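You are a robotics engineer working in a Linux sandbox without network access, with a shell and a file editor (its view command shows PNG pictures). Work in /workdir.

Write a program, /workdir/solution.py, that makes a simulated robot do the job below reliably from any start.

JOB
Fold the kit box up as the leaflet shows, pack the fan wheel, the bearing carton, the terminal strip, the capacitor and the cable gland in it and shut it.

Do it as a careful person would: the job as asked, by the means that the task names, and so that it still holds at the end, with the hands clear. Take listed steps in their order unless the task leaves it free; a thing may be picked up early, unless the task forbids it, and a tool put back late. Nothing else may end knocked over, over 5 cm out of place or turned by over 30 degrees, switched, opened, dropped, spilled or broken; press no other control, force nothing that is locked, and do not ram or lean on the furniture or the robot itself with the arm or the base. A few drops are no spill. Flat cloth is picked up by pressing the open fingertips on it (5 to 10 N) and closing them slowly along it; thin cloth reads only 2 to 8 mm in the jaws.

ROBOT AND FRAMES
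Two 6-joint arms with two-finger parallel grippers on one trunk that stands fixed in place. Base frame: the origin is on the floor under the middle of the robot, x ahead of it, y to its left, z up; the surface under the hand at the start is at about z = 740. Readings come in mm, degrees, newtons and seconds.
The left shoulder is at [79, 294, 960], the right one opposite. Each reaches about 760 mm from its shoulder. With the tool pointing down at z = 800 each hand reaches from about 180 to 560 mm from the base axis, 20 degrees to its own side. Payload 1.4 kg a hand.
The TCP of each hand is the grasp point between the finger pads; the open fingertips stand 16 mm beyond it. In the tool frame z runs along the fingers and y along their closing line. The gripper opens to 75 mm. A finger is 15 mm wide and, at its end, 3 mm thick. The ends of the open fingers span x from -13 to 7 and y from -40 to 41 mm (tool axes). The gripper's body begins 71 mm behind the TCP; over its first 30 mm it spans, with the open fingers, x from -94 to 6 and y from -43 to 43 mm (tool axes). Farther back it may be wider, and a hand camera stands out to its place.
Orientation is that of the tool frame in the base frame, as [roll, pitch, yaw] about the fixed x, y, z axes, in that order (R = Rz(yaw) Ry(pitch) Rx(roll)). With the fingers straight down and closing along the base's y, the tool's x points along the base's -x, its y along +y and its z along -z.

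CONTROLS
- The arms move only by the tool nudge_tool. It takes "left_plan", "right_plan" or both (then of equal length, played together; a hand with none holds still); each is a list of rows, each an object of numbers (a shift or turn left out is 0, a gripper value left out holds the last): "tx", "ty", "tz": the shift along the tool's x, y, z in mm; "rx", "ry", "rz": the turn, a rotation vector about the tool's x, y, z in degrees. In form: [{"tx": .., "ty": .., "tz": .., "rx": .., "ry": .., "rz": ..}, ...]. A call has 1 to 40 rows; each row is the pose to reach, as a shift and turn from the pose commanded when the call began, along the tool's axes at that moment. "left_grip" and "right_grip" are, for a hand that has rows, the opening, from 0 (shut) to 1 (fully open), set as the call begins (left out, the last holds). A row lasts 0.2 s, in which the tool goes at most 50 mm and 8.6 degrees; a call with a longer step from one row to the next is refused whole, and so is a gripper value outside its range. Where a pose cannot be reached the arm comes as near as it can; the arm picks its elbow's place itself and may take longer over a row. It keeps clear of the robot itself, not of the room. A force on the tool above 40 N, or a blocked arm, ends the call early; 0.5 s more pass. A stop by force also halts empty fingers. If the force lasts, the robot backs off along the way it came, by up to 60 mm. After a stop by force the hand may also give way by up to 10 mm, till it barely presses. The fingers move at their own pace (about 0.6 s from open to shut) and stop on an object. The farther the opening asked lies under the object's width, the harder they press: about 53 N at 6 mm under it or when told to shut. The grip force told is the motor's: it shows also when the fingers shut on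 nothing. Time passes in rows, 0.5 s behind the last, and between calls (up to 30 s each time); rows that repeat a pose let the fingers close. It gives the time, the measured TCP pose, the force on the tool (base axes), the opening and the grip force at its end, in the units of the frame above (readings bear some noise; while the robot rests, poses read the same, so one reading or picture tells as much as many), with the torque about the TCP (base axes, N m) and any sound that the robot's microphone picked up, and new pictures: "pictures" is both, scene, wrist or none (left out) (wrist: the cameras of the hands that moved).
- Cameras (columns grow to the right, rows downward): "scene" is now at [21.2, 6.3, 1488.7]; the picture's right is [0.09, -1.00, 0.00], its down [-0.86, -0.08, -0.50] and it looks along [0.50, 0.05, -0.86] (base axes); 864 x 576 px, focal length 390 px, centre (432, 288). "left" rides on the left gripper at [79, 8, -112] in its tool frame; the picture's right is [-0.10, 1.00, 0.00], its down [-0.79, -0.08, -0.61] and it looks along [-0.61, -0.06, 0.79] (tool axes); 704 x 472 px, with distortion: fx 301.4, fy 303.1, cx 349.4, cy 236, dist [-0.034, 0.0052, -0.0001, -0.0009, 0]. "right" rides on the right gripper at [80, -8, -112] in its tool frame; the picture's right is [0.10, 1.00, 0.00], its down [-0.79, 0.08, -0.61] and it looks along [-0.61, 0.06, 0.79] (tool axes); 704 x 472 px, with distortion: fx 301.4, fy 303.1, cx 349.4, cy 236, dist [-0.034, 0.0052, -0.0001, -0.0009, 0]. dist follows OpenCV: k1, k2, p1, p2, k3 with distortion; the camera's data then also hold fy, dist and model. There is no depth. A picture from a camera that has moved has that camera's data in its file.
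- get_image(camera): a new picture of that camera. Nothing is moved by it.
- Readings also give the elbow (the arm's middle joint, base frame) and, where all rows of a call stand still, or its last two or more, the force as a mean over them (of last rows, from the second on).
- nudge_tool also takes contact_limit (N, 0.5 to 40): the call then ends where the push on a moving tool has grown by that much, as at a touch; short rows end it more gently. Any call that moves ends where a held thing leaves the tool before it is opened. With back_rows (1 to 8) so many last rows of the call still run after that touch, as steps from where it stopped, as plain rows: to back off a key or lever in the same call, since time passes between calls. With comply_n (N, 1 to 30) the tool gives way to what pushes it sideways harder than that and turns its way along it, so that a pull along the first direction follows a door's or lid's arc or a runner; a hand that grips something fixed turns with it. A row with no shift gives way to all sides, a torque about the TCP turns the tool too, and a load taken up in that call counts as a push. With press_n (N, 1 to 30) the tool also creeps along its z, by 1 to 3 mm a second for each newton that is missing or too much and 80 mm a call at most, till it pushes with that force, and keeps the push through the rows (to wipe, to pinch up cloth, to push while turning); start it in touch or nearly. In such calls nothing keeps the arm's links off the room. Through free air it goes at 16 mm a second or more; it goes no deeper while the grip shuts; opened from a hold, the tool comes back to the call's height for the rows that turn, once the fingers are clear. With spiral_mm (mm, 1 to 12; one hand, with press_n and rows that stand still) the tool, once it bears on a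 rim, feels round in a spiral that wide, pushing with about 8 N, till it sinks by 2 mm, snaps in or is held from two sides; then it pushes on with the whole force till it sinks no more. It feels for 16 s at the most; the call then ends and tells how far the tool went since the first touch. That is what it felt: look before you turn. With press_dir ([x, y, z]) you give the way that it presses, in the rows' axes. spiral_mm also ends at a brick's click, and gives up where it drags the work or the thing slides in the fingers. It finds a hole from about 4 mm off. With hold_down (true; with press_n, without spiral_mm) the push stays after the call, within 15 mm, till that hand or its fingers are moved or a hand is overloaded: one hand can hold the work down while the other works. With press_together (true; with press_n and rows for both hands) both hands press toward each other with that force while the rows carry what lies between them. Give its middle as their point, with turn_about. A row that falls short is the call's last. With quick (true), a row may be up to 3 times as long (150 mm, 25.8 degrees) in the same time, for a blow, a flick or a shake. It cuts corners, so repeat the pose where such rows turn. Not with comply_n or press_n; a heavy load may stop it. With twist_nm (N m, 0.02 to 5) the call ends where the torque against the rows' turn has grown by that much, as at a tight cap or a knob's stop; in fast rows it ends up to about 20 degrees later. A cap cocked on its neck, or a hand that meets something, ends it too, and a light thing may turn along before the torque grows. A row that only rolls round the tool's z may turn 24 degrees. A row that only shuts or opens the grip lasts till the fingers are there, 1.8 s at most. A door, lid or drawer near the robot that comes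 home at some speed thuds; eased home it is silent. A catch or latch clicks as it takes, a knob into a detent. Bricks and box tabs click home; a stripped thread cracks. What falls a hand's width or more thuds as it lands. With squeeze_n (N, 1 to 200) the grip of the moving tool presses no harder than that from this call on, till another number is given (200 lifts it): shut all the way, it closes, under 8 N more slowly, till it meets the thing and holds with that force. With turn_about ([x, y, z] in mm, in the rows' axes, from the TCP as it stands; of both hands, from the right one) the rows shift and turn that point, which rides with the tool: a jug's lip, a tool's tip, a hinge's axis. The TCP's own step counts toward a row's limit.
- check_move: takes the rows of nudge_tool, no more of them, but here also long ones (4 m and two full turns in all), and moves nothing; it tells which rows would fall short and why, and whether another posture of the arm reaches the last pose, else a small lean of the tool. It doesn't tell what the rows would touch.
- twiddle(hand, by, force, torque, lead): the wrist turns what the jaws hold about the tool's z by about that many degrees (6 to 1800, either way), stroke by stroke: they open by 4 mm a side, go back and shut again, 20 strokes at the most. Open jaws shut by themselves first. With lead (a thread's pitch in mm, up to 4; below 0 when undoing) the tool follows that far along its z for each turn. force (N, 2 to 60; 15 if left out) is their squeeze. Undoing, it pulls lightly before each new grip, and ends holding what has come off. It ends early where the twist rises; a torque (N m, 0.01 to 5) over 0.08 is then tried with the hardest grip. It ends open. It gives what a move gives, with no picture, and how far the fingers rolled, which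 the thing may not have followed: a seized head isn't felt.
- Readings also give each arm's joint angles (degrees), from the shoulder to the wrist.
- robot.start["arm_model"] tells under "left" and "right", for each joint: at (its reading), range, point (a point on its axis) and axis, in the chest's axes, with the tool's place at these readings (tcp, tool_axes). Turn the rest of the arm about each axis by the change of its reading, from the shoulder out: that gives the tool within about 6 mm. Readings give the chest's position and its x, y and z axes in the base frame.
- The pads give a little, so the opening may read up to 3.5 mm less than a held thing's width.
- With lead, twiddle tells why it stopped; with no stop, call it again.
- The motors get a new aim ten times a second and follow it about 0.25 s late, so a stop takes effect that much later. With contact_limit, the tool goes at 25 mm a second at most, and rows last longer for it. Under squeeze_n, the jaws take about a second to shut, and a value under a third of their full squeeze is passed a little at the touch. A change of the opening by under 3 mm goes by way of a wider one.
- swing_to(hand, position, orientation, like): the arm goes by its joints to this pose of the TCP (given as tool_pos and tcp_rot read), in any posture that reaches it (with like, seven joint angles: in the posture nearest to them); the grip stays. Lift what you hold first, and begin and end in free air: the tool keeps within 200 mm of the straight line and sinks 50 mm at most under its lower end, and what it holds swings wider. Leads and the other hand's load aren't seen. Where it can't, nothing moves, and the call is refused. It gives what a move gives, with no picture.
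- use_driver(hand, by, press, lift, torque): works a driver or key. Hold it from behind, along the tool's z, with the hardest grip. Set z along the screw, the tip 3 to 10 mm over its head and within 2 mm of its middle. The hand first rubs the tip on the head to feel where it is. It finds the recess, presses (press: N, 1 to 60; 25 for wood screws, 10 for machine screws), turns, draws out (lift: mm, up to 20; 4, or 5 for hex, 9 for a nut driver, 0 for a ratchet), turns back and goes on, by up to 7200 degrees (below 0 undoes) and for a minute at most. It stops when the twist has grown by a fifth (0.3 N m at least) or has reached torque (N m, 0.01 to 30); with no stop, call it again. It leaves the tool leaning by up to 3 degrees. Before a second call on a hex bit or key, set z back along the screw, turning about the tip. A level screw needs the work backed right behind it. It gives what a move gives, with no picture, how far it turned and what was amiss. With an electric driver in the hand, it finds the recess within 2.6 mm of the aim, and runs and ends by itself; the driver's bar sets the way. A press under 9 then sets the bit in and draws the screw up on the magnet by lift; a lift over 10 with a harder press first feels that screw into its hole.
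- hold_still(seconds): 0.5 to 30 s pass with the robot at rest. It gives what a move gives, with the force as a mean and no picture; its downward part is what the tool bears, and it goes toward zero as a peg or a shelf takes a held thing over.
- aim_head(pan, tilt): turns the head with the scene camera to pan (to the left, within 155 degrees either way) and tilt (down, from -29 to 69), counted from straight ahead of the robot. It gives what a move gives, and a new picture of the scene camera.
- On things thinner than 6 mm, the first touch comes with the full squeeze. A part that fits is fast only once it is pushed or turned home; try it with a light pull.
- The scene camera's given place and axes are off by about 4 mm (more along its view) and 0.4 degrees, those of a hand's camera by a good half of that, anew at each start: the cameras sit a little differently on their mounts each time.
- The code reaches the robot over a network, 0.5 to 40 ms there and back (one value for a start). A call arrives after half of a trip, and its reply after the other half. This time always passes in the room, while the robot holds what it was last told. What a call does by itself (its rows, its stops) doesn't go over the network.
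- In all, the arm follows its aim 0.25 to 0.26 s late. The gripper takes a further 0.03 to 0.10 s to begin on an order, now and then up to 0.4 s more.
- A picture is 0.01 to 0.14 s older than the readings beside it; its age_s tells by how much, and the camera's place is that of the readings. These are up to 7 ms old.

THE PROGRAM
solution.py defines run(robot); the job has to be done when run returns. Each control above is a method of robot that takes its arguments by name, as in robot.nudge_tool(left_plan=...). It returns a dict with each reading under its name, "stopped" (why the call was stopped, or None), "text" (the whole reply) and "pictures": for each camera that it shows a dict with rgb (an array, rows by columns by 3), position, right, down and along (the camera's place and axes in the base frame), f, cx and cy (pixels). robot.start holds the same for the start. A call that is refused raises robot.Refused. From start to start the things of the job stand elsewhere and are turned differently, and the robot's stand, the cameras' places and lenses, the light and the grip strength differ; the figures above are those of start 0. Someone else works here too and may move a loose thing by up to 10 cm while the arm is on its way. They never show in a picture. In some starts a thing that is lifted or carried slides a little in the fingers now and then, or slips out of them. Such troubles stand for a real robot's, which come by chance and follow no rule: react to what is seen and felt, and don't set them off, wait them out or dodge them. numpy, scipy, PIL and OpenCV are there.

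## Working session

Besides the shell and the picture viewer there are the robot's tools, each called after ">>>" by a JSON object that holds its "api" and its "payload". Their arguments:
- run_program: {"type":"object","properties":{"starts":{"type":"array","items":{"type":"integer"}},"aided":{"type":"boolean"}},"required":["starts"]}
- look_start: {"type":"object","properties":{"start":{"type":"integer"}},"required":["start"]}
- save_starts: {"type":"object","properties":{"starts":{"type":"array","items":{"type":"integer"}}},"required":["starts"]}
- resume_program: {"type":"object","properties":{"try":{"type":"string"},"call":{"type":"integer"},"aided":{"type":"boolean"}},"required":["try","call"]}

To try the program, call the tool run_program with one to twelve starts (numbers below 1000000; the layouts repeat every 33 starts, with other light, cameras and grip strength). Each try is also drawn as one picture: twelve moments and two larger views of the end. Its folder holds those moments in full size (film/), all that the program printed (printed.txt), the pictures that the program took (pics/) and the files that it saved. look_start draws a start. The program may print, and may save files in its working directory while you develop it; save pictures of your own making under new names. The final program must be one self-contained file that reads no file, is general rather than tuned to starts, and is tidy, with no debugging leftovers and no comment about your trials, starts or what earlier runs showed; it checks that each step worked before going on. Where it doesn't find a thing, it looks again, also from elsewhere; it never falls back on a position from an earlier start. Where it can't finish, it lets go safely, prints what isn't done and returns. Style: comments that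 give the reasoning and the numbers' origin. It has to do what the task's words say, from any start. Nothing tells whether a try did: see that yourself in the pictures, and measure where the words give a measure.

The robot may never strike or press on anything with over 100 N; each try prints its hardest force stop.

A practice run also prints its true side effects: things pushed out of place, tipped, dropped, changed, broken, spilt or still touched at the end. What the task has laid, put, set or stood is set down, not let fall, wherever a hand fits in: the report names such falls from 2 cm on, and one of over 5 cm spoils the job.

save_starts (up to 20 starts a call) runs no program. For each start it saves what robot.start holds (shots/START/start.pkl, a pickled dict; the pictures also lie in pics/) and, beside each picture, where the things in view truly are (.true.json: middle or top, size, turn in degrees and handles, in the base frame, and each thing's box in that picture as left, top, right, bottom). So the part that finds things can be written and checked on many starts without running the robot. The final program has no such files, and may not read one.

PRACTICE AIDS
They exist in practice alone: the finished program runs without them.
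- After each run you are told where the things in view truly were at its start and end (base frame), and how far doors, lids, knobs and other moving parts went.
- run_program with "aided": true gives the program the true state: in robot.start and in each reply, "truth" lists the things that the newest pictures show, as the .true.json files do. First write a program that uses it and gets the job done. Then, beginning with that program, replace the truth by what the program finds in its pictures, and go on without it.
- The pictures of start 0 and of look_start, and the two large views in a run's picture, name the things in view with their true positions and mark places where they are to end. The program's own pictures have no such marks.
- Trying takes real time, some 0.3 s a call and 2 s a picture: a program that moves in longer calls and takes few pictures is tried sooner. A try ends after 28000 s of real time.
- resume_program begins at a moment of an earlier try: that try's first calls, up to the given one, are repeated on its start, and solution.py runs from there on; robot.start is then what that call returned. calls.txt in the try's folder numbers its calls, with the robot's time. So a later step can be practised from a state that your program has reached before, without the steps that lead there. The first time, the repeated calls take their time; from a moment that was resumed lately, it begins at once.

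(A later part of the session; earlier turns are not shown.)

```bash
cd /workdir; ls; wc -l src/*.py; cat src/j_job.py
```

```text
dev
pics
runs
shots
solution.py
src
src_086
src_087
src_091
src_102
start0
   110 src/a_geom.py
   118 src/b_box.py
   252 src/c_view.py
   376 src/d_arm.py
   125 src/e_calib.py
   184 src/f_parts.py
   290 src/g_folds.py
   223 src/h_lid.py
   517 src/j_job.py
    14 src/k_run.py
  2209 total
# ---------------------------------------------------------------------------------- the job

# Where the box stands for each stage (x, y, heading), so that both hands reach what they fold.
SIDES_AT, FRONT_AT = (370, -5, 0), (375, -15, -90)
PACK_AT, SHUT_AT = (340, 5, 0), (375, -20, -90)
POSE = ["x", "y", "heading"]
TRAY = {"front wall": 89.5, "wall top": 80, "inner wall": 99, "left side": 89, "right side": 89,
        "left front ear": 89.5, "right front ear": 89.5}        # as the locked tabs hold them
SHUT = {"back wall": 88, "lid": 95, "flap": 84, "left wing": 88, "right wing": 88}
AJAR = {"back wall": 50, "lid": 40, "flap": 55, "left wing": 86, "right wing": 86}  # sprung open
STOWAGE = (-48, -102), (63, 102)            # the floor (u, v) that the flap and wings leave free
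CARRY, OVER_WALL = 33, 60                   # a part's foot just clears the others, or the wall
PLATE_EDGE = np.mgrid[170:171, -420:421:12, 830:861:15].reshape(3, -1).T    # the robot's own front


def over_part(place, facing, lean, floor=0):
    """Grasp in the base frame, with the fingertips 5 mm above what the part stands on."""
    side = np.array([cos(facing), sin(facing), 0])
    tip = np.r_[place[:2], TABLE_Z + floor + 5 + 7 * sin(abs(lean))] - 6 * sin(lean) * side
    return pointing(tip, -side * sin(lean) - UP * cos(lean), side)


class Job:
    """What is known of the box and the parts, and the steps of the work with their checks."""

    def __init__(self, robot):
        self.rig, self.parts = Rig(robot), kit_parts()
        self.left, self.right = self.rig.left, self.rig.right
        self.box = self.station = self.table = self.view = self.gaze = None
        self.locked = self.lid_home = False

    # ------------------------------------------------------------------------------ looking

    def believe(self, box):
        self.box, self.rig.frame, self.rig.obstacles = box, box.frame, box.skin()

    def fitted(self, box, scans):
        """The box fitted to the latest picture: its place, then the creases named in each scan."""
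        view, fits = self.view, []
        # The search widens till the edges agree: as expected, moved, or turned any way.
        for turns in (None, np.arange(-24, 25, 4), np.arange(-180, 180, 5)):
            guess = box if turns is None else match_outline(box, view, turns)
            guess = refine_box(guess, view, POSE)
            for ranges in scans:
                guess = scan_creases(guess, view, ranges)
            loose = [name for name in CREASES
                     if abs(guess[name]) > 3 and not (self.locked and name in TRAY)]
            guess = refine_box(guess, view, POSE + loose, (4, 3, 2, 2))
            fits.append((Edges(guess, view).score(), guess))
            if agreement(guess, view) > (0.85 if turns is None else 0.62):
                break
        return max(fits, key=lambda fit: fit[0])[1]

    def observe(self, expected=None, *scans):
        """Brings the box up to date.  A right fit agrees by 0.7 or more, a wrong one by 0.3."""
        box = self.box.but(expected or {})
        self.rig.obstacles = np.concatenate([self.box.skin(), box.skin()])
        for aside in (0, -20, 20):
            self.view = self.rig.look(self.gaze + [aside, 0])
            guess = self.fitted(box, scans)
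            if agreement(guess, self.view) > 0.45:
                self.believe(guess)
                return
        raise Trouble("the box is not to be seen")

    def find_blank(self):
        for self.gaze in np.array([(0, 58), (0, 50), (-12, 64), (12, 58)]):
            self.view = self.rig.look(self.gaze)
            box = match_outline(Box().at(400, 0, 0), self.view, np.arange(-180, 180, 4))
            self.box = refine_box(box, self.view, POSE)
            if agreement(self.box, self.view) > 0.6:
                self.rig.camera_error = scene_camera_error(self.box, self.view)
                self.observe()
                self.table = Table(self.view, self.box)
                return
        raise Trouble("the blank is not to be seen")

    def calibrate(self, hand):
        """Calibrates on the blank, and again if somebody has moved it meanwhile."""
        for _ in range(3):
            before, agreed = self.box, True
            try:
                calibrate(hand, before)
            except Trouble:
                agreed = False
            self.observe()
            if agreed and abs(six_of(inverse(before.frame) @ self.box.frame)).max() < 1.5:
                return
        raise Trouble(f"the {hand.name} arm cannot be calibrated")

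    # ------------------------------------------------------------------------------ trying

    def let_go(self):
        """Takes the load off, opens the fingers and lifts the hands clear of the box."""
        def height(hand):
            return (self.rig.frame @ hand.now)[2, 3] - TABLE_Z

        barred = []
        # The lower hand comes last, since it may be holding the box down.
        for hand in sorted(self.rig.hands.values(), key=height, reverse=True):
            if height(hand) > 200:
                continue
            with suppress(Trouble):
                hand.turn_joints(Aim(hand.now))
            opening = min(max(hand.jaw + 14, 28), JAW)
            for _ in range(3):                  # a stop by force also halts the fingers
                with suppress(Trouble):
                    hand.go(hand.aim, grip=opening, squeeze=200)
                    break
            # Backing out along the fingers frees them from whatever they straddle.
            backed = hand.aim.moved(pose(place=-45 * hand.aim.frame[:3, 2]))
            try:
                hand.go(hand.eased(backed), hand.eased(backed.raised(55)), speed=100)
            except Trouble:
                barred.append(hand)
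        for hand in barred:                     # the other arm is now out of its way
            with suppress(Trouble):
                hand.go(hand.eased(hand.aim.raised(80)), speed=100)

    def achieve(self, what, done, action, review, tries=3, passable=None):
        """Does an action and reviews the result till it is done, or at the last passable."""
        for _ in range(tries):
            if done():
                return
            try:
                action()
            except Trouble as trouble:
                print(f"{what}: {trouble}; looking again")
                self.let_go()
            review()
        if not (passable or done)():
            raise Trouble(f"{what} did not work")

    # ------------------------------------------------------------------------------ moving the box

    def clear_of_leaflet(self, box):
        spare = self.table.spare(np.concatenate(box.outlines()))
        return box.but({"x": box["x"] + min(spare - 10, 0)})

    def stand(self, x, y, heading):
        """The box at about that place, as far as the table's edge and the leaflet allow."""
        x = max(x, self.table.near + BACK + 6)      # the front wall has to stand on the table
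        options = [self.clear_of_leaflet(self.box.at(x, y + aside, heading + turn))
                   for aside in (0, -25, 25, -50) for turn in (0, -8, 8)]
        return min(options, key=lambda box: x - box["x"] + 0.3 * abs(box["y"] - y)
                   + 0.8 * abs(box["heading"] - heading))

    def ear_stand(self, hand, box):
        """The box, or a better stand if the hand would meet the robot's body at its front ear."""
        def root(box):
            return apply(box.frame, [-BACK, hand.side * SIDEWAYS, 0])[0]

        def cost(box):
            return 2 * max(290 - root(box), 0) + abs(box["heading"]) + 0.2 * abs(box["y"])

        others = [self.clear_of_leaflet(box.at(SIDES_AT[0], y * hand.side, turn * hand.side))
                  for y in (-80, 0, 70, 135) for turn in (0, -10, -22)]
        return box if root(box) > 265 else min(others, key=cost)

    def route(self, start, goal):
        """Poses from one to the other.  A half turn takes the lid by the right, which is free."""
        turn = wrap(goal["heading"] - start["heading"])
        turn += 360 * (turn < -150)
        places = np.linspace([start[key] for key in POSE],
                             [goal["x"], goal["y"], start["heading"] + turn], 13)
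        return [start] + [self.clear_of_leaflet(start.at(*place)) for place in places[1:]]

    def place_box(self, x, y, heading):
        self.station = self.stand(x, y, heading)
        self.move_box()

    def move_box(self, slack=1):
        """Brings the box to its station, if it is farther off than the hands' reach allows for."""
        goal, expected = self.station, {}

        def there():
            off = abs(six_of(inverse(goal.frame) @ self.box.frame))
            return np.hypot(*off[:2]) < 17 * slack and off[5] < 7 * slack

        def slide():
            route = self.route(self.box, goal)
            route = [box for box in route if abs(box["heading"] - route[0]["heading"]) <= 100]
            expected.update({key: route[-1][key] for key in POSE})
            if self.locked:
                carry_box(self.right, route)
            else:
                slide_box(self.rig, route, self.table.near)
            self.box = route[-1]
            if self.locked:                     # the squeeze lets the tabs ride up in their slots
                self.observe()
                if there():
                    seat_tabs(self.left)

        self.achieve("moving the box", there, slide, lambda: self.observe(expected), tries=5)

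    # ------------------------------------------------------------------------------ the parts

    def locate(self, part):
        """Finds a part with the scene camera, or else with a hand's camera over each side."""
        if part.find(self.view, self.table.wide):
            return
        for y in (330, -330, 130, -130):
            hand = self.left if y > 0 else self.right
            for x in (300, 420):
                aim = pointing([x, y, TABLE_Z + 190], [0.2, 0, -1], -U)
                hand.swing(aim.moved(inverse(self.rig.frame)))
                hand.go(hand.aim, grip=JAW)
                if part.find(hand.look(), self.table.wide):
                    return
            hand.park()
        raise Trouble(f"the {part.name} is not to be seen")

    def review(self, part):
        self.observe()
        self.locate(part)

    def inside(self, part):
        u, v, _ = apply(inverse(self.box.frame), [*part.place, TABLE_Z])
        return abs(u) < BACK and abs(v) < SIDEWAYS

    def grasps(self, part, crosswise):
        """Each hand, facing and lean that reaches the part and the gap it leaves, easiest first."""
        options, floor = [], CARD * self.inside(part)
        things = np.concatenate([self.box.skin()]
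                                + [other.skin() for other in self.parts if other is not part])
        things = things[things[:, 2] > TABLE_Z + 2 * CARD * self.inside(part)]
        step = 30 if part.round else 90 if crosswise or part.size[0] == part.size[1] else 180
        for hand, facing in product(self.rig.hands.values(), part.yaw + np.arange(0, 360, step)):
            askew = abs(wrap(facing - bearing(*(hand.arm.points[0][:2] - part.place))))
            cost = 0.1 * askew + part.width(facing) - 0.2 * hand.side * part.place[1]
            # Leaning more than 42 degrees, the camera would meet the table.
            for lean in (0, 10, 20, 28, 35, 42, -15, -28):
                if askew > 108 or cost > 300:
                    break
                aim = over_part(part.place, facing, lean, floor)
                if (clearance(aim, JAW, PLATE_EDGE) > 11
                        and min(hand.arm.room(aim.raised(z).frame) for z in (0, 45)) > 2):
                    gap = min(clearance(aim, part.width(facing) + 20, things), 14)
                    options.append((cost + abs(lean) - 4 * gap, hand, facing, lean, gap))
                    cost += 200                 # a second lean is only for want of better
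        if not options:
            raise Trouble(f"the {part.name} is out of reach")
        return [option[1:] for option in sorted(options, key=lambda option: option[0])]

    def take(self, part, crosswise):
        """Grips the part by the easiest grasp that the robot allows; returns hand and lean."""
        self.rig.frame = np.eye(4)
        for hand, facing, lean, gap in self.grasps(part, crosswise):
            aim = over_part(part.place, facing, lean, CARD * self.inside(part))
            with suppress(Refusal):
                hand.other.park()
                hand.swing(hand.eased(aim.raised(90)))
                if len(hand.feasible([aim.raised(45), aim])) == 2:
                    break
        else:
            raise Trouble(f"the {part.name} is out of reach")
        width = part.width(facing)
        hand.go(aim.raised(45), speed=150, grip=min(width + np.clip(14 + gap, 8, 28), JAW),
                squeeze=200)
        hand.go(aim, speed=70)
        hand.go(aim, grip=0, squeeze=30)
        if not 10 < hand.jaw < 1.45 * width:
            raise Trouble(f"the {part.name} is not in the fingers")
        return hand, lean

    @staticmethod
    def set_down(part, hand, way, aim, opening):
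        """Carries the part along a way, lowers it till it bears on something and lets go."""
        try:
            lifted = hand.aim.raised(CARRY)
            hand.go(lifted, hand.midway(lifted, way[0]), *way, speed=130, turn=8)
            hand.go(aim.raised(10), speed=80)
            hand.go(aim.raised(-1).pushing(-2.5 * UP), speed=20)
        finally:
            part.place = hand.now[:2, 3]        # also where to look for it if it has slipped out
        if hand.jaw < 8:
            raise Trouble(f"the {part.name} has slipped out")
        hand.go(Aim(hand.now), grip=min(hand.jaw + opening, JAW), squeeze=200)
        hand.go(*(hand.eased(hand.aim.raised(z)) for z in (60, 140)), speed=150)

    def working_area(self):
        """The map's cells that the box and the hands will sweep while it is folded."""
        flat, turned = self.stand(*SIDES_AT), self.stand(*FRONT_AT)
        boxes = self.route(self.box, flat)
        for hand in self.rig.hands.values():
            boxes += self.route(self.ear_stand(hand, flat), turned)
        area = paint([cell_of(outline) for box in boxes for outline in box.outlines()]) > 0
        return area | (map_distance([flat["x"], flat["y"]]) < 190)

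    def free_spot(self, part, room, shoulder, lean):
        """The nearest place for a part that is clear, on the table and within easy reach."""
        span = map_distance(shoulder)
        # Each need that a cell falls short of counts against it, the table's edge above all.
        needs = [(20, part.radius + 15 - distance_to(~self.table.top)),
                 (4, part.radius + 32 - room), (4, 250 - MAP_X),
                 (4, span - 425 - 4 * min(lean, 0)), (4, 260 + 4 * max(lean, 0) - span),
                 (0.1, map_distance(part.place))]
        needs += [(5, part.radius + other.radius + 40 - map_distance(other.place))
                  for other in self.parts if other is not part]
        best = sum(weight * np.maximum(need, 0) for weight, need in needs).argmin()
        return np.array([MAP_X.flat[best], MAP_Y.flat[best]])

    def set_aside(self, part, room):
        """Moves a part that is in the way, or that only a leaning hand reaches, to a free spot."""
        def clear():
            return room[tuple(np.round(cell_of(part.place)).astype(int))] > part.radius + 18

        def settled():
            return clear() and abs(self.grasps(part, True)[0][2]) < 20

        def move():
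            hand, lean = self.take(part, True)
            shoulder = hand.arm.points[0][:2]
            spot = self.free_spot(part, room, shoulder, lean)
            aim = over_part(spot, bearing(*(shoulder - spot)), lean)
            self.set_down(part, hand, [aim.raised(CARRY)], aim, 22)

        self.achieve(f"setting the {part.name} aside", settled, move, lambda: self.review(part),
                     tries=5, passable=clear)

    def make_room(self):
        for part in self.parts:
            self.locate(part)
        room = distance_to(self.working_area())
        # The outer ones first, which frees their places for the others.
        for part in sorted(self.parts, key=lambda part: -abs(part.place[1])):
            self.set_aside(part, room)

    def footprint(self, part):
        """The least and the greatest u and v of a part."""
        corners = apply(inverse(self.box.frame), part.corners(part.place, part.yaw, [0]))[:, :2]
        return corners.min(0), corners.max(0)

    def free_berth(self, part):
        """The part's berth, moved as far as the parts in the box make it needful."""
        spots = np.mgrid[-30:45:2, -84:85:2].reshape(2, -1).T
        half = part.size[1::-1] / 2
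        low, high = np.array(STOWAGE)
        gap = np.minimum(spots - half - low, high - half - spots).min(1)
        for other in self.parts:
            if other is not part and self.inside(other):
                low, high = self.footprint(other)
                apart = np.maximum(low - spots, spots - high) - half - [8, 0]   # 8 for a finger
                gap = np.minimum(gap, apart.max(1))
        cost = np.linalg.norm(spots - part.berth, axis=1) + 20 * np.maximum(6 - gap, 0)
        return spots[cost.argmin()]

    def packed(self, part):
        low, high = self.footprint(part)
        return (low > STOWAGE[0]).all() and (high < STOWAGE[1]).all()

    def pack(self, part):
        def move():
            hand, lean = self.take(part, False)
            frame, facing = self.box.frame, self.box["heading"] + 90 * hand.side
            berth = over_part(apply(frame, [*self.free_berth(part), 0]), facing, lean, CARD)
            way = [berth.raised(CARRY)]
            if not self.inside(part):
                u, v, _ = apply(inverse(frame), [*part.place, TABLE_Z])
                corner, gate = (over_part(apply(frame, [15, np.sign(v) * wide, 0]), facing, lean)
                                for wide in (SIDEWAYS + 125, SIDEWAYS + 55))
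                # It stays low till it is beside the box, so that it has not far to fall, and
                # from behind it comes round a corner, so that the hand's body misses the lid.
                way = [hand.eased(corner.raised(CARRY))] * int(u > 15) + [
                    gate.raised(CARRY), gate.raised(OVER_WALL), berth.raised(OVER_WALL - CARD)]
            self.set_down(part, hand, way, berth, 9)

        self.locate(part)
        self.achieve(f"packing the {part.name}", lambda: self.packed(part), move,
                     lambda: self.review(part), tries=6)

    def check_packing(self):
        """A part may have pushed another one about, so all are looked at once more."""
        for part in self.parts:
            self.pack(part)

    # ------------------------------------------------------------------------------ the folds

    def fold(self, what, done, action, review, **options):
        """As `achieve`, but a box that has been pushed off its station is first brought back."""
        def attempt():
            self.move_box(slack=2)
            action()

        self.achieve(what, done, attempt, review, **options)

    def side(self, hand):
        name = f"{hand.name} side"
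        expected = {name: 88, f"{hand.name} front ear": -12, f"{hand.name} back ear": -12}
        self.fold(f"folding the {name}", lambda: self.box[name] > 72,
                  lambda: fold_side(hand, self.box[name]),
                  lambda: self.observe(expected, {name: np.arange(0, 125, 6)}))

    def ears(self, hand):
        names = {-1: f"{hand.name} front ear", 1: f"{hand.name} back ear"}
        scans = [{name: np.arange(-20, 125, 6)} for name in names.values()]

        def unfolded():
            return [end for end, name in names.items() if self.box[name] < 64]

        self.station = self.ear_stand(hand, self.box)
        self.move_box()
        self.fold(f"folding the {hand.name} ears", lambda: not unfolded(),
                  lambda: fold_ears(hand, unfolded()),
                  lambda: self.observe(dict.fromkeys(names.values(), 84), *scans))

    def upright(self, hand):
        name = f"{hand.name} side"
        self.fold(f"straightening the {name}", lambda: self.box[name] > 83,
                  lambda: straighten_side(hand, self.box[name]),
                  lambda: self.observe({}, {name: np.arange(60, 110, 4)}),
                  tries=1, passable=lambda: self.box[name] > 70)

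    def first_bend(self, holder, end, name):
        self.fold(f"bending the {name}", lambda: self.box[name] > 13,
                  lambda: tip_over_wall(holder, end),
                  lambda: self.observe({name: 18}, {name: np.arange(0, 50, 3)}),
                  tries=4, passable=lambda: self.box[name] > 9)

    def front(self):
        names = "front wall", "wall top", "inner wall"
        sprung = [dict(zip(names, np.c_[list(angles)])) for angles in (
            (20, 0, 0), (45, 5, 5), (45, 40, 40), (70, 40, 40), (70, 63, 80), (86, 63, 80))]
        # Locked, the three creases make 268 degrees; a wall that has sprung out again has 230.
        self.fold("rolling the front wall", lambda: sum(self.box[name] for name in names) > 255,
                  lambda: roll_front(self.left), lambda: self.observe(TRAY, *sprung),
                  passable=lambda: self.rig.clicks >= 2)
        self.box, self.locked = self.box.but(TRAY), True

    def observe_lid(self, expected, *scans):
        """As `observe`, after a search over the two creases that carry the lid."""
        self.observe(expected, {"back wall": np.arange(10, 70, 7), "lid": np.arange(0, 65, 7)},
                     *scans)

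    def lid(self):
        self.fold("raising the lid", lambda: Lid.of(self.box).slope > 58,
                  lambda: raise_lid(self.right, self.box),
                  lambda: self.observe_lid({"back wall": 44, "lid": 31}))

    def wing(self, hand):
        name = f"{hand.name} wing"
        # Below 80 degrees a wing may land on the side wall instead of inside it.
        self.fold(f"folding the {name}", lambda: self.box[name] > 80,
                  lambda: fold_wing(hand, self.box),
                  lambda: self.observe_lid({name: 86}, {name: np.arange(0, 115, 6)}),
                  passable=lambda: self.box[name] > 72)

    def flap(self):
        self.fold("folding the flap", lambda: self.box["flap"] > 45,
                  lambda: fold_flap(self.right, self.box),
                  lambda: self.observe_lid({"flap": 60}, {"flap": np.arange(0, 100, 6)}))

    def lid_down(self):
        return Lid.of(self.box).slope > 150

    def observe_shut(self):
        """Only the flap's friction holds the lid, so it is either down or wide open."""
        self.rig.obstacles = np.concatenate([self.box.but(state).skin() for state in (SHUT, AJAR)])
        self.view = self.rig.look(self.gaze)
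        shut = self.fitted(self.box.but(SHUT), [{"lid": np.arange(72, 97, 4)}])
        if print_shows(shut, self.view):
            self.believe(shut)
        else:
            self.box = self.box.but(AJAR)
            self.observe_lid({}, {"flap": np.arange(36, 100, 9)})

    def shut(self):
        def close():
            front, back = Across(self.left, (-68, 0), -U), Across(self.right, (68, 0), U)
            lower_lid(front, back, Lid.of(self.box))
            tuck_flap(front, back, depths.pop(0))

        depths = [21, 24, 27, 21, 18]           # the flap goes in from 16 to about 30
        self.fold("shutting the lid", self.lid_down, close, self.observe_shut, tries=len(depths))

    def press_home(self):
        """The picture tells the slope of a lowered lid only to 7 degrees, so it is also felt."""
        def press():
            self.shut()                         # in case it has sprung open again
            self.lid_home = press_lid(self.left)

        self.achieve("pressing the lid home", lambda: self.lid_home and self.lid_down(), press,
                     self.observe_shut)

    def steps(self):
        """The work in the leaflet's order."""
        left, right = self.left, self.right
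        return [
            ("find the blank", self.find_blank),
            ("calibrate the left arm", self.calibrate, left),
            ("calibrate the right arm", self.calibrate, right),
            ("make room", self.make_room),
            ("lay the blank straight", self.place_box, *SIDES_AT),
            ("fold up the left side", self.side, left),
            ("fold up the right side", self.side, right),
            ("fold in the left ears", self.ears, left),
            ("fold in the right ears", self.ears, right),
            ("straighten the left side", self.upright, left),
            ("straighten the right side", self.upright, right),
            ("turn the front wall to the left hand", self.place_box, *FRONT_AT),
            ("bend the front wall", self.first_bend, left, -1, "front wall"),
            ("roll the front wall over", self.front),
            ("bend the back wall", self.first_bend, right, 1, "back wall"),
            ("turn the box back", self.place_box, *PACK_AT),
            ("raise the back wall and the lid", self.lid),
            ("move the box out to the hands' best reach", self.place_box, *PACK_AT),
            ("fold in the left wing", self.wing, left),
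            ("fold in the right wing", self.wing, right),
            ("fold the flap", self.flap),
            *((f"pack the {part.name}", self.pack, part) for part in self.parts),
            ("check the packing", self.check_packing),
            ("turn the lid to the right hand", self.place_box, *SHUT_AT),
            ("shut the lid", self.shut),
            ("press the lid home", self.press_home),
        ]
```

```bash
cd /workdir; cat src/g_folds.py
```

```text
# ---------------------------------------------------------------------------------- folding
# All aims are in the box frame.  A crease springs back to about half the angle that it was bent
# to (0.6 of it from 140 degrees on), so each is bent far beyond where it is to stay, and held
# there for some seconds.  The forces include 2 N for the friction in the joints.

class Across:
    """Aims in the upright plane across a crease, with the fingers closing in that plane.

    `out` is the distance outward from the crease.  With a `lean` above 0 the fingers point
    outward, and so the hand lies inward.
    """

    def __init__(self, hand, point, outward):
        self.hand, self.point, self.outward = hand, np.r_[point[:2], 0.0], np.array(outward, float)
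        along = np.cross(self.outward, UP)
        self.camera_side = along * np.sign(along @ hand.towards_shoulder(self.point))

    def closing(self, lean):
        return self.outward * cos(lean) + UP * sin(lean)

    def aim(self, out, z, lean=0, push=(0, 0), jaw=0, bearer=1):
        """Puts the outer finger there (the inner one for a jaw below 0), pushing outward and up.

        `bearer` tells where the push acts: 1 at this finger, -1 at the other, 0 between them.
        """
        half = self.closing(lean) * jaw / 2
        force = push[0] * self.outward + push[1] * UP
        return pointing(self.point + out * self.outward + z * UP - half,
                        self.outward * sin(lean) - UP * cos(lean), self.camera_side,
                        force, np.cross(bearer * half, force))

    def under(self, angle, radius, lean, force):
        """Pushes square on the underside of a panel that stands at an angle."""
        return self.aim(radius * cos(angle) + CARD * sin(angle),
                        CARD / 2 + radius * sin(angle) - CARD * cos(angle), lean,
                        (-force * sin(angle), force * cos(angle)))

    @property
    def lean(self):
        fingers = self.hand.now[:3, 2]
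        return bearing(-fingers[2], fingers @ self.outward)

    def finger(self, which):
        """How far out and how high the outer (1) or the inner fingertip (-1) is."""
        tip = self.hand.now[:3, 3] + which * self.closing(self.lean) * self.hand.jaw / 2
        return (tip - self.point) @ self.outward, tip[2]


def hold_down(hand, place, force, jaw, lean=28, twist=0):
    """Presses the fingertips on flat card, leaning to the hand's own side to leave the other room.

    With a `twist` the hand's body is turned that far away from the robot.
    """
    aim = pointing([*place, CARD], -hand.outward * sin(lean) - UP * cos(lean), hand.outward)
    aim = Aim(aim.frame @ pose(rotation(-twist * hand.side * UP)))
    hand.reach(aim.raised(9), 90, grip=jaw)
    hand.go(aim.pushing(-2 * UP), aim.pushing(force), speed=25)


def slide_box(rig, route, table_edge):
    """Slides the blank along a route of poses, with the fingertips of both hands pressed on it.

    The fingers grip card better (0.65) than the card grips the table (0.42), and 250 mm apart
    they can turn it too.
    """
    # The card slips a little under the fingers, and so turns by an eighth less than they do.
    start, heading = route[0], route[len(route) // 2]["heading"]
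    moves = [inverse(start.frame) @ box.frame
             @ pose(rotation((box["heading"] - start["heading"]) / 8 * UP)) for box in route]
    spots = {hand: 125 * hand.side * np.array([sin(heading), cos(heading)])
             for hand in rig.hands.values()}
    near = None
    if max(start["left side"], start["right side"]) > 20:
        # With the sides up, one hand presses behind the other, between the walls and ears.
        # Nearer than 262 mm its body would meet the robot's.
        least = max(262, table_edge + 10)
        front = max(-91, *((least - box["x"]) / max(cos(box["heading"]), 0.3) for box in route))
        near = rig.left if wrap(heading) < 9 else rig.right
        spots = {near: (min(front, 0), 15 * near.side), near.other: (165, -45 * near.side)}
    press, paths = 10, {}
    for hand, spot in spots.items():
        places = [apply(move, [*spot, CARD]) for move in moves]
        drags = [0 * UP, *(0.55 * press * unit(step) for step in np.diff(places, axis=0))]
        own = hand.side * rig.frame[1, :3]
        # The near hand leans to its own side, to let the other arm pass.
        leans = [0.48 * own if hand is near else 0.3 * hand.towards_shoulder(p) for p in places]
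        paths[hand] = [hand.eased(pointing(place, -lean - UP, own, drag - press * UP))
                       for place, lean, drag in zip(places, leans, drags)]
        hand.reach(paths[hand][0].raised(9), 90, grip=0)
    rig.move({hand: [path[0].pushing(-2 * UP), path[0]] for hand, path in paths.items()}, speed=25)
    rig.move(paths, speed=60)
    # The soft arms trail by about 4 mm for each newton that is missing.
    trail = {hand: (hand.aim.frame - hand.now)[:3, 3] * [1, 1, 0] for hand in paths}
    if max(map(np.linalg.norm, trail.values())) > 11:
        rig.move({hand: [hand.aim.pushing(hand.aim.load[0] + trail[hand] / 5)] for hand in paths})
    ends = {hand: Aim(hand.now) for hand in paths}
    rig.move({hand: [end, end.raised(10), hand.eased(end.at_height(85))]
              for hand, end in ends.items()}, speed=120, push=5)


def start_side(plane):
    """Gives a flat side wall its first bend, so that a fingertip gets under it.

    One finger presses the floor down while the other catches the wall's cut edge; squeezing and
    rolling the hand about the pressing finger then lifts that edge.
    """
    hand, tilt = plane.hand, 0

    def press(out, lean, force, bearer, inward, jaw=JAW):
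        return plane.aim(out, CARD, lean + tilt, (-inward, -force), -jaw, bearer)

    hand.go(plane.aim(52, 12, -7, jaw=JAW), speed=150, grip=JAW)
    hand.go(plane.aim(52, 0, -7, (0, -2), JAW), plane.aim(44, 0, -7, (-4, -2), JAW), speed=15)
    # The edge as it is felt is surer than as it was seen.
    plane.point += plane.outward * np.clip(plane.finger(1)[0] - 42.2, -6, 6)
    inner = plane.finger(1)[0] - JAW
    hand.go(press(inner, -2, 6, -0.2, 4), press(inner, -2, 25, 0, 4), speed=25, push=4)
    tilt = plane.lean + 2
    hand.go(press(inner, -2, 25, 0.5, 6), grip=0, squeeze=8)
    hand.go(press(inner, -2, 25, 0.6, 6), press(inner, -2, 25, 1, 6), press(inner, 1, 25, 1, 6),
            turn=2, grip=0, squeeze=17)
    hand.go(press(inner, 19, 25, 1, 5, 71), turn=2, grip=0, squeeze=22)
    caught = plane.finger(1)[0] > 20
    hand.rig.wait(2)
    hand.go(press(inner, 19, 4, 1, 0, 71), push=8, grip=JAW, squeeze=200)
    hand.go(plane.aim(15, 35, 10), plane.aim(50, 35, -10), speed=120, turn=8)
    return caught


def fold_side(hand, angle):
    """Folds up the side wall on this hand's side, which now stands at `angle`."""
    plane = Across(hand, SIDEWAYS * hand.outward, hand.outward)
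    hand.swing(plane.aim(14, 80))
    hold_down(hand.other, (15, -70 * hand.side), 3 * hand.outward - 20 * UP, 52)
    for _ in range(4):
        if angle < 8 and not start_side(plane):
            continue
        hand.go(plane.aim(60, 55 if angle > 8 else 35, -10), plane.aim(56, 12, -27),
                speed=100, turn=8, grip=0)
        hand.go(plane.aim(52, 1, -27, (0, -1.5)), speed=15)
        hand.go(plane.aim(43, 1, -27, (-3, -1)), plane.aim(42, 1, -27, (-6.5, -1)),
                plane.aim(38, 12, -27, (-7, 2)), plane.under(50, 34, -25, 5.5), speed=30)
        if plane.finger(1)[0] > 12:             # else the finger has slipped over the wall
            break
        hand.go(plane.aim(20, 45, -10), plane.aim(52, 45, -10), speed=100)
        angle = 0
    else:
        raise Trouble("the side wall's edge slips off the finger")
    hand.go(*(plane.under(a, radius, -15, force) for a, radius, force in (
        (75, 31, 5), (90, 31, 5), (105, 31, 5.5), (120, 28, 6), (135, 26, 7.5), (153, 26, 13))))
    hand.rig.wait(10)
    hand.go(plane.under(120, 31, -15, 3), plane.under(100, 31, -15, 1), plane.aim(25, 35, -15),
            plane.aim(25, 90, -5), speed=80)
    hand.other.rise()


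def straighten_side(hand, angle):
    """Pushes a side wall that has sagged outward a little past upright."""
    plane = Across(hand, SIDEWAYS * hand.outward, hand.outward)
    hand.reach(plane.aim(22 + 45 * cos(angle), 32, -10), 90, grip=0)
    hand.go(plane.aim(6, 32, -10, (-0.5, 0)), plane.aim(0, 32, -10, (-1.5, 0)), speed=80)
    hand.rig.wait(2)
    hand.go(plane.aim(30, 32, -10), plane.aim(30, 90, -10), speed=120)


def fold_ear(hand, end):
    """Sweeps an ear (`end`: -1 front, 1 back) round its upright crease with the shut fingers."""
    def normal(angle):
        return np.array([-end * sin(angle), -hand.side * cos(angle), 0])

    def aim(angle, force=0, radius=33):
        turned = max(angle, 0)
        place = (np.array([end * 63.2, hand.side * SIDEWAYS, 14]) + radius * normal(angle - 90)
                 - normal(angle) * (5.5 + end))
        # Leaning back lets the tip push, and not the wedge above it on the ear's top edge.
        back = np.interp(turned, [0, 70], [15, 4] if end > 0 else [27, 13])
        lean = about(place, back * np.cross(normal(turned), UP))
        if end > 0:
            upright = pointing(place, -UP, normal(45 + 0.7 * turned), force * normal(angle))
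            return hand.eased(Aim(lean @ upright.frame, *upright.load))
        # Leaning along a front ear keeps the hand off the robot's body, and later the other hand.
        along = np.interp(turned, [55, 100], [np.interp(root[0], [250, 345], [33, 0]), 16])
        lean = lean @ about(place, along * np.cross(normal(turned - 90), UP))
        # The fingers turn with the ear as far as the wrist allows.
        for facing in np.arange(max(turned, 22), 180, 2):
            frame = lean @ pointing(place, -UP, normal(facing + 90)).frame
            if hand.arm.room(hand.rig.frame @ frame) > 3:
                break
        return Aim(frame, force * normal(angle))

    root = apply(hand.rig.frame, [end * 63.2, hand.side * SIDEWAYS, 0])
    top = 137 if end > 0 else 146               # where the fingers meet the side wall
    hand.reach(aim(-38, radius=38), 80, grip=0)
    hand.go(*(aim(a, np.interp(a, [-15, 10], [0, 1.6])) for a in np.linspace(-30, top, 15)),
            speed=60, turn=8)
    hand.rig.wait(5)
    hand.go(*(aim(a, np.interp(a, [100, top], [0, 1.6])) for a in np.linspace(top, 70, 7)[1:]),
            *(hand.eased(aim(70).at_height(z)) for z in (45, 80)), speed=100, turn=8)


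def fold_ears(hand, ends):
    """Folds ears on this hand's side, while the other hand holds the floor down."""
    hold_down(hand.other, (0, -66 * hand.side), -18 * UP, 40)
    for end in ends:
        fold_ear(hand, end)
    hand.other.rise()


def tip_over_wall(holder, end):
    """Gives the front (`end` -1) or back wall (1) its first bend.

    These are too long to be pinched up.  One hand holds the wall flat on the table, and the other
    takes the tray by a side wall and tips it up over that crease.
    """
    hand, top = holder.other, 44
    near = V * np.sign(hand.towards_shoulder(np.zeros(3))[1])
    grasp = np.array([-25.0 * end, 0, 20])
    plane = Across(hand, grasp + SIDEWAYS * near, near)
    plane.camera_side = hand.outward

    def pinch(z=20):
        return plane.aim(1, z).moved(about(grasp, -37 * end * V))

    def tipped(angle, force):
        aim = pinch().moved(about([end * BACK, 0, CARD / 2], end * angle * V))
        return aim.pushing(force * np.array([end * sin(angle + 12), 0, cos(angle + 12)]))

    hand.swing(pinch(95))
    hand.go(pinch(), speed=120, grip=35)
    hold_down(holder, (85 * end, -12 * near[1]), -23 * UP, 0, lean=39, twist=50)
    hand.go(pinch(), grip=0, squeeze=200)
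    # One aim more is checked than is used, to keep a margin to the other arm.
    way = hand.feasible([tipped(5, 2)] + [tipped(a, 4) for a in (12, 20, 28, 35, 38, 41, top, 46)])
    hand.go(*way[:-1] or way, speed=80)
    hand.rig.wait(3)
    hand.go(tipped(35, 2), tipped(0.6 * top, 2), speed=80)
    holder.go(Aim(holder.aim.frame), push=8)
    holder.go(holder.aim.moved(pose(place=50 * holder.outward + 100 * UP)), speed=150)
    hand.go(*(tipped(a, 0) for a in np.linspace(0.5 * top, 0, 4)), speed=80)
    hand.go(pinch(), grip=30)
    hand.go(pinch(100), speed=150)


def seat_tabs(hand):
    """Presses on the double front wall's inner edge, which drives its tabs into their slots."""
    plane = Across(hand, (-BACK + 7, 0), -U)
    hand.reach(plane.aim(0, 58), 90, grip=0)
    hand.go(plane.aim(0, 50, 0, (0, -2)), plane.aim(0, 48, 0, (0, -18)))
    hand.rise()


def roll_front(hand):
    """Lifts the front wall, rolls it over the ears and presses its tabs into their slots."""
    plane, jaw, clicks = Across(hand, (-BACK, 0), -U), 48, hand.rig.clicks

    def rolling(angle, radius=33, force=9):
        """The inner finger on the inner wall, which is `angle` on from the upright front wall."""
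        middle, last = 88 + angle / 2, 88 + angle
        out = WALL * cos(88) + 6.9 * cos(middle) + radius * cos(last) + 1.5 * sin(last)
        z = 1.5 + WALL * sin(88) + 6.9 * sin(middle) + radius * sin(last) - 1.5 * cos(last)
        push = last + min(0, 0.3 * (60 - angle))
        return plane.aim(out + 3 * max(0, cos(angle)), z, 0,
                         (-force * sin(push), force * cos(push)), -jaw)

    hand.swing(plane.aim(110, 90, -12))
    hold_down(hand.other, (40, 0), [-2, 0, -23], 12, lean=32)
    hand.go(plane.aim(110, 22, -12), speed=150, grip=0)
    hand.go(plane.aim(92, 24, -12, (-2, 0)), plane.aim(82, 40, -12, (-5, 2)),
            plane.aim(63, 62, -8, (-5, 1)), plane.aim(37, 79, 0, (-4.5, 0)))
    # The outer finger now keeps the front wall upright, and the inner one rolls the rest over.
    hand.go(plane.aim(13, 81, 0, (-4.5, -1), -jaw), rolling(15, force=5), rolling(25, force=8),
            grip=jaw)
    hand.go(rolling(45), rolling(65), rolling(90), rolling(110), rolling(128, 36),
            plane.aim(-27, 18, 0, (4, -8), -jaw), plane.aim(-25, 11, 0, (6, -8), -jaw))
    hand.go(plane.aim(-4, 12, 0, (0, -2)), speed=60, grip=0, squeeze=200)
    hand.rig.wait(2)
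    # The tabs now stand over their slots.  Under a light grip the fingers slide down the two
    # walls, and drag the inner one down into the slots.
    hand.go(plane.aim(-4, 11, 0, (0, -4)), grip=0, squeeze=17)
    hand.go(plane.aim(-4, 6, 0, (0, -26)), push=2)
    hand.rig.wait(3)
    hand.go(plane.aim(-4, 6, 0, (0, -6)), push=6)
    hand.go(plane.aim(-4, 6, 0, (0, -6)), grip=40, squeeze=200)
    hand.go(plane.aim(-4, 12), plane.aim(-4, 75), speed=120)
    hand.other.rise()
    if hand.rig.clicks < clicks + 2:            # one for each tab; a press on top may yet seat them
        hand.other.park()
        seat_tabs(hand)
```

```bash
cd /workdir; cat src/h_lid.py
```

```text
# ---------------------------------------------------------------------------------- the lid

class Lid:
    """The lid in the box frame, from the back wall's angle and the lid's own slope."""

    def __init__(self, back, slope):
        self.back, self.slope = back, slope
        self.hinge = np.array([BACK + WALL * cos(back), 0, CARD / 2 + WALL * sin(back)])
        self.up = np.array([cos(slope), 0, sin(slope)])
        self.inward = np.array([-sin(slope), 0, cos(slope)])

    @classmethod
    def of(cls, box):
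        return cls(box["back wall"], box["back wall"] + box["lid"])

    def towards(self, back, slope, share):
        return Lid(self.back + share * (back - self.back),
                   self.slope + share * (slope - self.slope))

    def wing(self, side, angle, slant, along, tilt=0, clear=0):
        """Pinches a wing `along` mm from the hinge, the fingers `slant` degrees off its crease.

        With a `tilt` the jaws stand that much farther round than the wing, and bend it as they
        shut.  `clear` draws the hand back along its fingers.
        """
        out = side * cos(angle) * V + sin(angle) * self.inward
        place = self.hinge + 107 * side * V + along * self.up + 20 * out
        behind = cos(slant) * self.up + sin(slant) * out
        aim = pointing(place + clear * behind, -behind, cos(slant) * out - sin(slant) * self.up)
        return aim.moved(about(place, side * tilt * self.up))

    def flap(self, side, angle, tilt=0, clear=0):
        """Pinches the flap from its edge, 66 mm to one side; `tilt` and `clear` as for a wing."""
        out = cos(angle) * self.up + sin(angle) * self.inward
        place = self.hinge + LID * self.up + 66 * side * V + 14 * out
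        return pointing(place + clear * out, -out, side * V).moved(about(place, -tilt * V))


def pinch(hand, aim, clear, jaw):
    """Slips the open fingers over a panel's edge and shuts them; `aim` takes the clearance."""
    hand.swing(aim(clear).raised(max(0, 70 - aim(clear).frame[2, 3])))
    hand.go(aim(clear), speed=120, grip=jaw)
    hand.go(aim(0), speed=80)
    hand.go(aim(0), grip=0, squeeze=200)
    if hand.jaw < 1:
        raise Trouble("there is no card between the fingers")


def unpinch(hand, aim):
    """Lets go of the lid where it rests by itself, and takes both hands away."""
    hand.go(aim(0), speed=80, turn=7)
    hand.go(aim(0), grip=30)
    hand.go(aim(60), speed=120)
    hand.park()
    hand.other.rise(100)


def raise_lid(hand, box):
    """Lifts lid and back wall by a wing, and then bends the crease between them."""
    lid, angle = Lid.of(box), box[f"{hand.name} wing"]
    tilt = max(28 - angle, 0)

    def slant(slope):
        """The card swivels a little between the fingers, which keeps the joints off their stops."""
        return np.interp(slope, [20, 90], [88, 72]) + (box["x"] - 345) / 7

    def held(back, slope, force=(0, 0, 0), clear=0):
        return Lid(back, slope).wing(hand.side, 26, slant(slope), 62, clear=clear).pushing(force)

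    hold_down(hand.other, (-20, 45 * hand.side), -25 * UP, 30)
    pinch(hand, lambda clear: lid.wing(hand.side, angle, slant(lid.slope), 62, tilt, clear), 42, 40)
    path = [lid.towards(90, 90, share) for share in np.linspace(0.2, 1, 5)]
    hand.go(*(held(on.back, on.slope, on.slope / 36 * on.inward + 2 * on.up) for on in path),
            speed=80, turn=7)
    hand.rig.wait(8)
    hand.go(held(60, 90, -2 * UP), held(27, 92, -6 * UP), speed=80, turn=7)
    hand.rig.wait(8)
    unpinch(hand, lambda clear: held(44, 76, clear=clear))


def fold_wing(hand, box):
    """Pinches the wing on this hand's side and twists it inward about its crease."""
    lid, angle, raised = Lid.of(box), box[f"{hand.name} wing"], Lid(57, 97)
    tilt = max(25 - angle, 0)

    def held(on, angle, tilt=0, clear=0):
        return on.wing(hand.side, angle, 38, 82, tilt, clear)

    hold_down(hand.other, (-22, -64 * hand.side), -25 * UP, 0, lean=32, twist=-10)
    pinch(hand, lambda clear: held(lid, angle, tilt, clear), 55, 50)
    # The wrist turns far enough only while the lid is drawn upright.
    way = [held(lid.towards(raised.back, raised.slope, share),
                angle + tilt + share * (100 - angle - tilt)) for share in np.linspace(0, 1, 7)[1:]]
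    way += [held(raised, a) for a in (110, 120, 130, 137, 143.5, 150)]
    hand.go(*hand.feasible(way) or way, speed=80, turn=7)
    hand.rig.wait(8)
    hand.go(*(held(raised, a) for a in (137, 123, 110)), speed=80, turn=7)
    unpinch(hand, lambda clear: held(Lid(lid.back, lid.slope + 2), 88, clear=clear))


def fold_flap(hand, box):
    """Pinches the flap and twists it inward about its crease."""
    lid, angle = Lid.of(box), box["flap"]
    tilt = max(42 - angle, 0)
    hold_down(hand.other, (-25, -62 * hand.side), -25 * UP, 12)
    pinch(hand, lambda clear: lid.flap(hand.side, angle, tilt, clear), 45, 50)
    hand.go(*(lid.towards(38, 62, share).flap(hand.side, (1 - share) * (angle + tilt) + share * 108)
              for share in np.linspace(0, 1, 7)[1:]), speed=80, turn=7)
    hand.rig.wait(8)
    hand.go(Lid(40, 70).flap(hand.side, 85), speed=80, turn=7)
    unpinch(hand, lambda clear: lid.flap(hand.side, 60, clear=clear))


def carry_box(hand, route):
    """Takes the box by its double front wall and slides it along a route of poses."""
    side = hand.side * V
    grasp = pointing([-63, 0, 24], -side * sin(14) - UP * cos(14), side)
    hand.reach(grasp, 90, grip=36)
    hand.go(grasp, grip=0, squeeze=200)
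    if hand.jaw < 5:
        raise Trouble("the front wall is not between the fingers")
    hand.go(*(grasp.raised(1).moved(inverse(route[0].frame) @ box.frame) for box in route),
            speed=80, turn=6)
    hand.go(hand.aim, grip=34)
    hand.go(hand.aim.moved(pose(place=-60 * hand.aim.frame[:3, 2])), speed=120)


FORK = 60                                   # the opening of the hand behind the box


def together(front, fronts, back, backs, **options):
    """Moves the hands before and behind the box in step; a `grip` is meant for the front one."""
    front.hand.rig.move({front.hand: fronts, back.hand: backs}, **options)


def lower_lid(front, back, lid):
    """One hand stands before the box as a stop.  The other comes from behind with open fingers:
    the lower pushes the back wall up, and the upper brings the lid down till the wings are in."""
    def stop(force):
        return front.aim(1, 28, -45, (-force, 0))

    def fork(out, z, lean, inward, down=0):
        return back.aim(out, z, lean, (-inward, -down), FORK)

    front.hand.swing(front.aim(14, 90, -45))
    front.hand.go(front.aim(12, 28, -45), stop(0), speed=80, grip=0)
    back.hand.swing(fork(125, 70, -70, 0))
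    low = min(33, lid.hinge[2] + 7)             # higher up it would fold the lid and not the wall
    back.hand.go(fork(110, low + 2, -72, 0), speed=100, grip=FORK)
    together(front, [stop(1), stop(4), stop(7)],
             back, [fork(45, low, -72, 1), fork(15, 33, -72, 4), fork(0, 35, -72, 7)], speed=50)
    together(front, [stop(7), stop(5), stop(3)],
             back, [fork(0, 35, -55, 7, 1), fork(0, 35, -45, 5, 3), fork(0, 35, -36, 3, 4)])
    if back.hand.now[2, 3] > back.hand.aim.frame[2, 3] + 7:
        raise Trouble("the lid does not come down")


def on_lid(front, slope, lean, out, jaw, inward=0, down=0):
    """The front hand's inner finger on the lid at this slope, and the outer one that far out."""
    run = BACK + 68 + out - jaw * cos(lean)
    z = WALL + CARD + run * sin(slope) / cos(slope) - jaw * sin(lean)
    return front.aim(out, z, -lean, (-inward, -down), jaw, 0)


def tuck_flap(front, back, depth):
    """With one finger on the lid and the other on the flap, the front hand pushes the flap to
    `depth` mm behind the front wall's face and then down, while the other hand backs the box."""
    def backing(inward, down=0):
        return back.aim(0, 35, -40, (-inward, -down), FORK)

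    def both(fronts, backs, **options):
        together(front, fronts, back, backs, **options)

    def steer(*stages):
        """The arm yields 4 mm to a newton, so each stage's miss corrects the next one's force."""
        for stage in stages:
            both([on_lid(front, *stage, *load)], [backing(load[0])], grip=stage[3])
            miss = (on_lid(front, *stage).frame - front.hand.now)[[0, 2], 3]
            load[:] = np.clip(load + miss * [0.22, -0.35], 0, 9)

    # The back wall as it is felt is surer than as it was seen.
    felt = np.clip(back.finger(1)[0] + 1, -15, 15) * U
    front.point, back.point = front.point + felt, back.point + felt
    both([front.aim(30, 35, -40), front.aim(35, 120, -15)], [backing(0, 3)], speed=100)
    both([on_lid(front, 46, 0, 0, 56), on_lid(front, 32, 0, 12, 56, 0, 1),
          on_lid(front, 24, 4, 17, 56, 0, 1.5)],
         [backing(0, 3), backing(0, 1), backing(0)], grip=56)
    # The flap's edge clears the wall while the lid is steeper than 19 degrees, and the fingertip
    # must be 15 mm in by then.  The hand turns down with the lid, so that neither finger slides.
    load = np.array([2.5, 1.5])
    steer((25, 9, 0, 50), (25, 14, -12, 44), (24, 17, -depth, 40), (24, 17, -depth, 40),
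          (22, 19, -depth, 40))
    load[1] += 1
    steer((16, 24, 2 - depth, 40), (11, 27, 3 - depth, 40), (11, 27, 3 - depth, 40))
    out, z = front.finger(-1)
    tucked = bearing(BACK + 68 + out, z - WALL - CARD) < 14.5   # on the wall's top it is 17
    if tucked:
        # The wall now holds the flap.  The finger lets go, or its friction would hold the lid up.
        both([on_lid(front, 10, 10, -13, 40, 2, 6.5)], [backing(2)], turn=8)
        both([on_lid(front, 9, 3, 18, 70, 0, 7)], [backing(0)], grip=70, turn=8, speed=100)
        both([on_lid(front, 0, 0, 18, 70, 0, 13)], [backing(0)])
    both([on_lid(front, 3 if tucked else 24, 0, 18, 70), on_lid(front, 46, 0, 18, 70)],
         [backing(0), back.aim(25, 60, -40, jaw=FORK)], grip=70, push=5, speed=80)


def press_lid(hand):
    """Presses on the lid near its edge, and tells whether it was felt to be right down."""
    plane = Across(hand, (-38, 0), -U)
    hand.reach(plane.aim(0, 72), 100, grip=0)
    hand.go(plane.aim(0, 52, 0, (0, -2)), plane.aim(0, 45, 0, (0, -12)))
    hand.rig.wait(5)
    height = hand.now[2, 3]
    hand.rise()
    return height < 47                          # a shut lid is felt at 42, one on the rim at 50


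def print_shows(box, view):
    """Whether the blue band on the lid's outside lies where it does on a shut box."""
    band = np.mgrid[30:51:4, -70:71:4, 49:50].reshape(3, -1).T
    warm = view.sample(view.warm, view.project(apply(box.frame, band)))
    return np.median(warm) < 0.13               # the band has -0.05, an open box 0.3 or more
```

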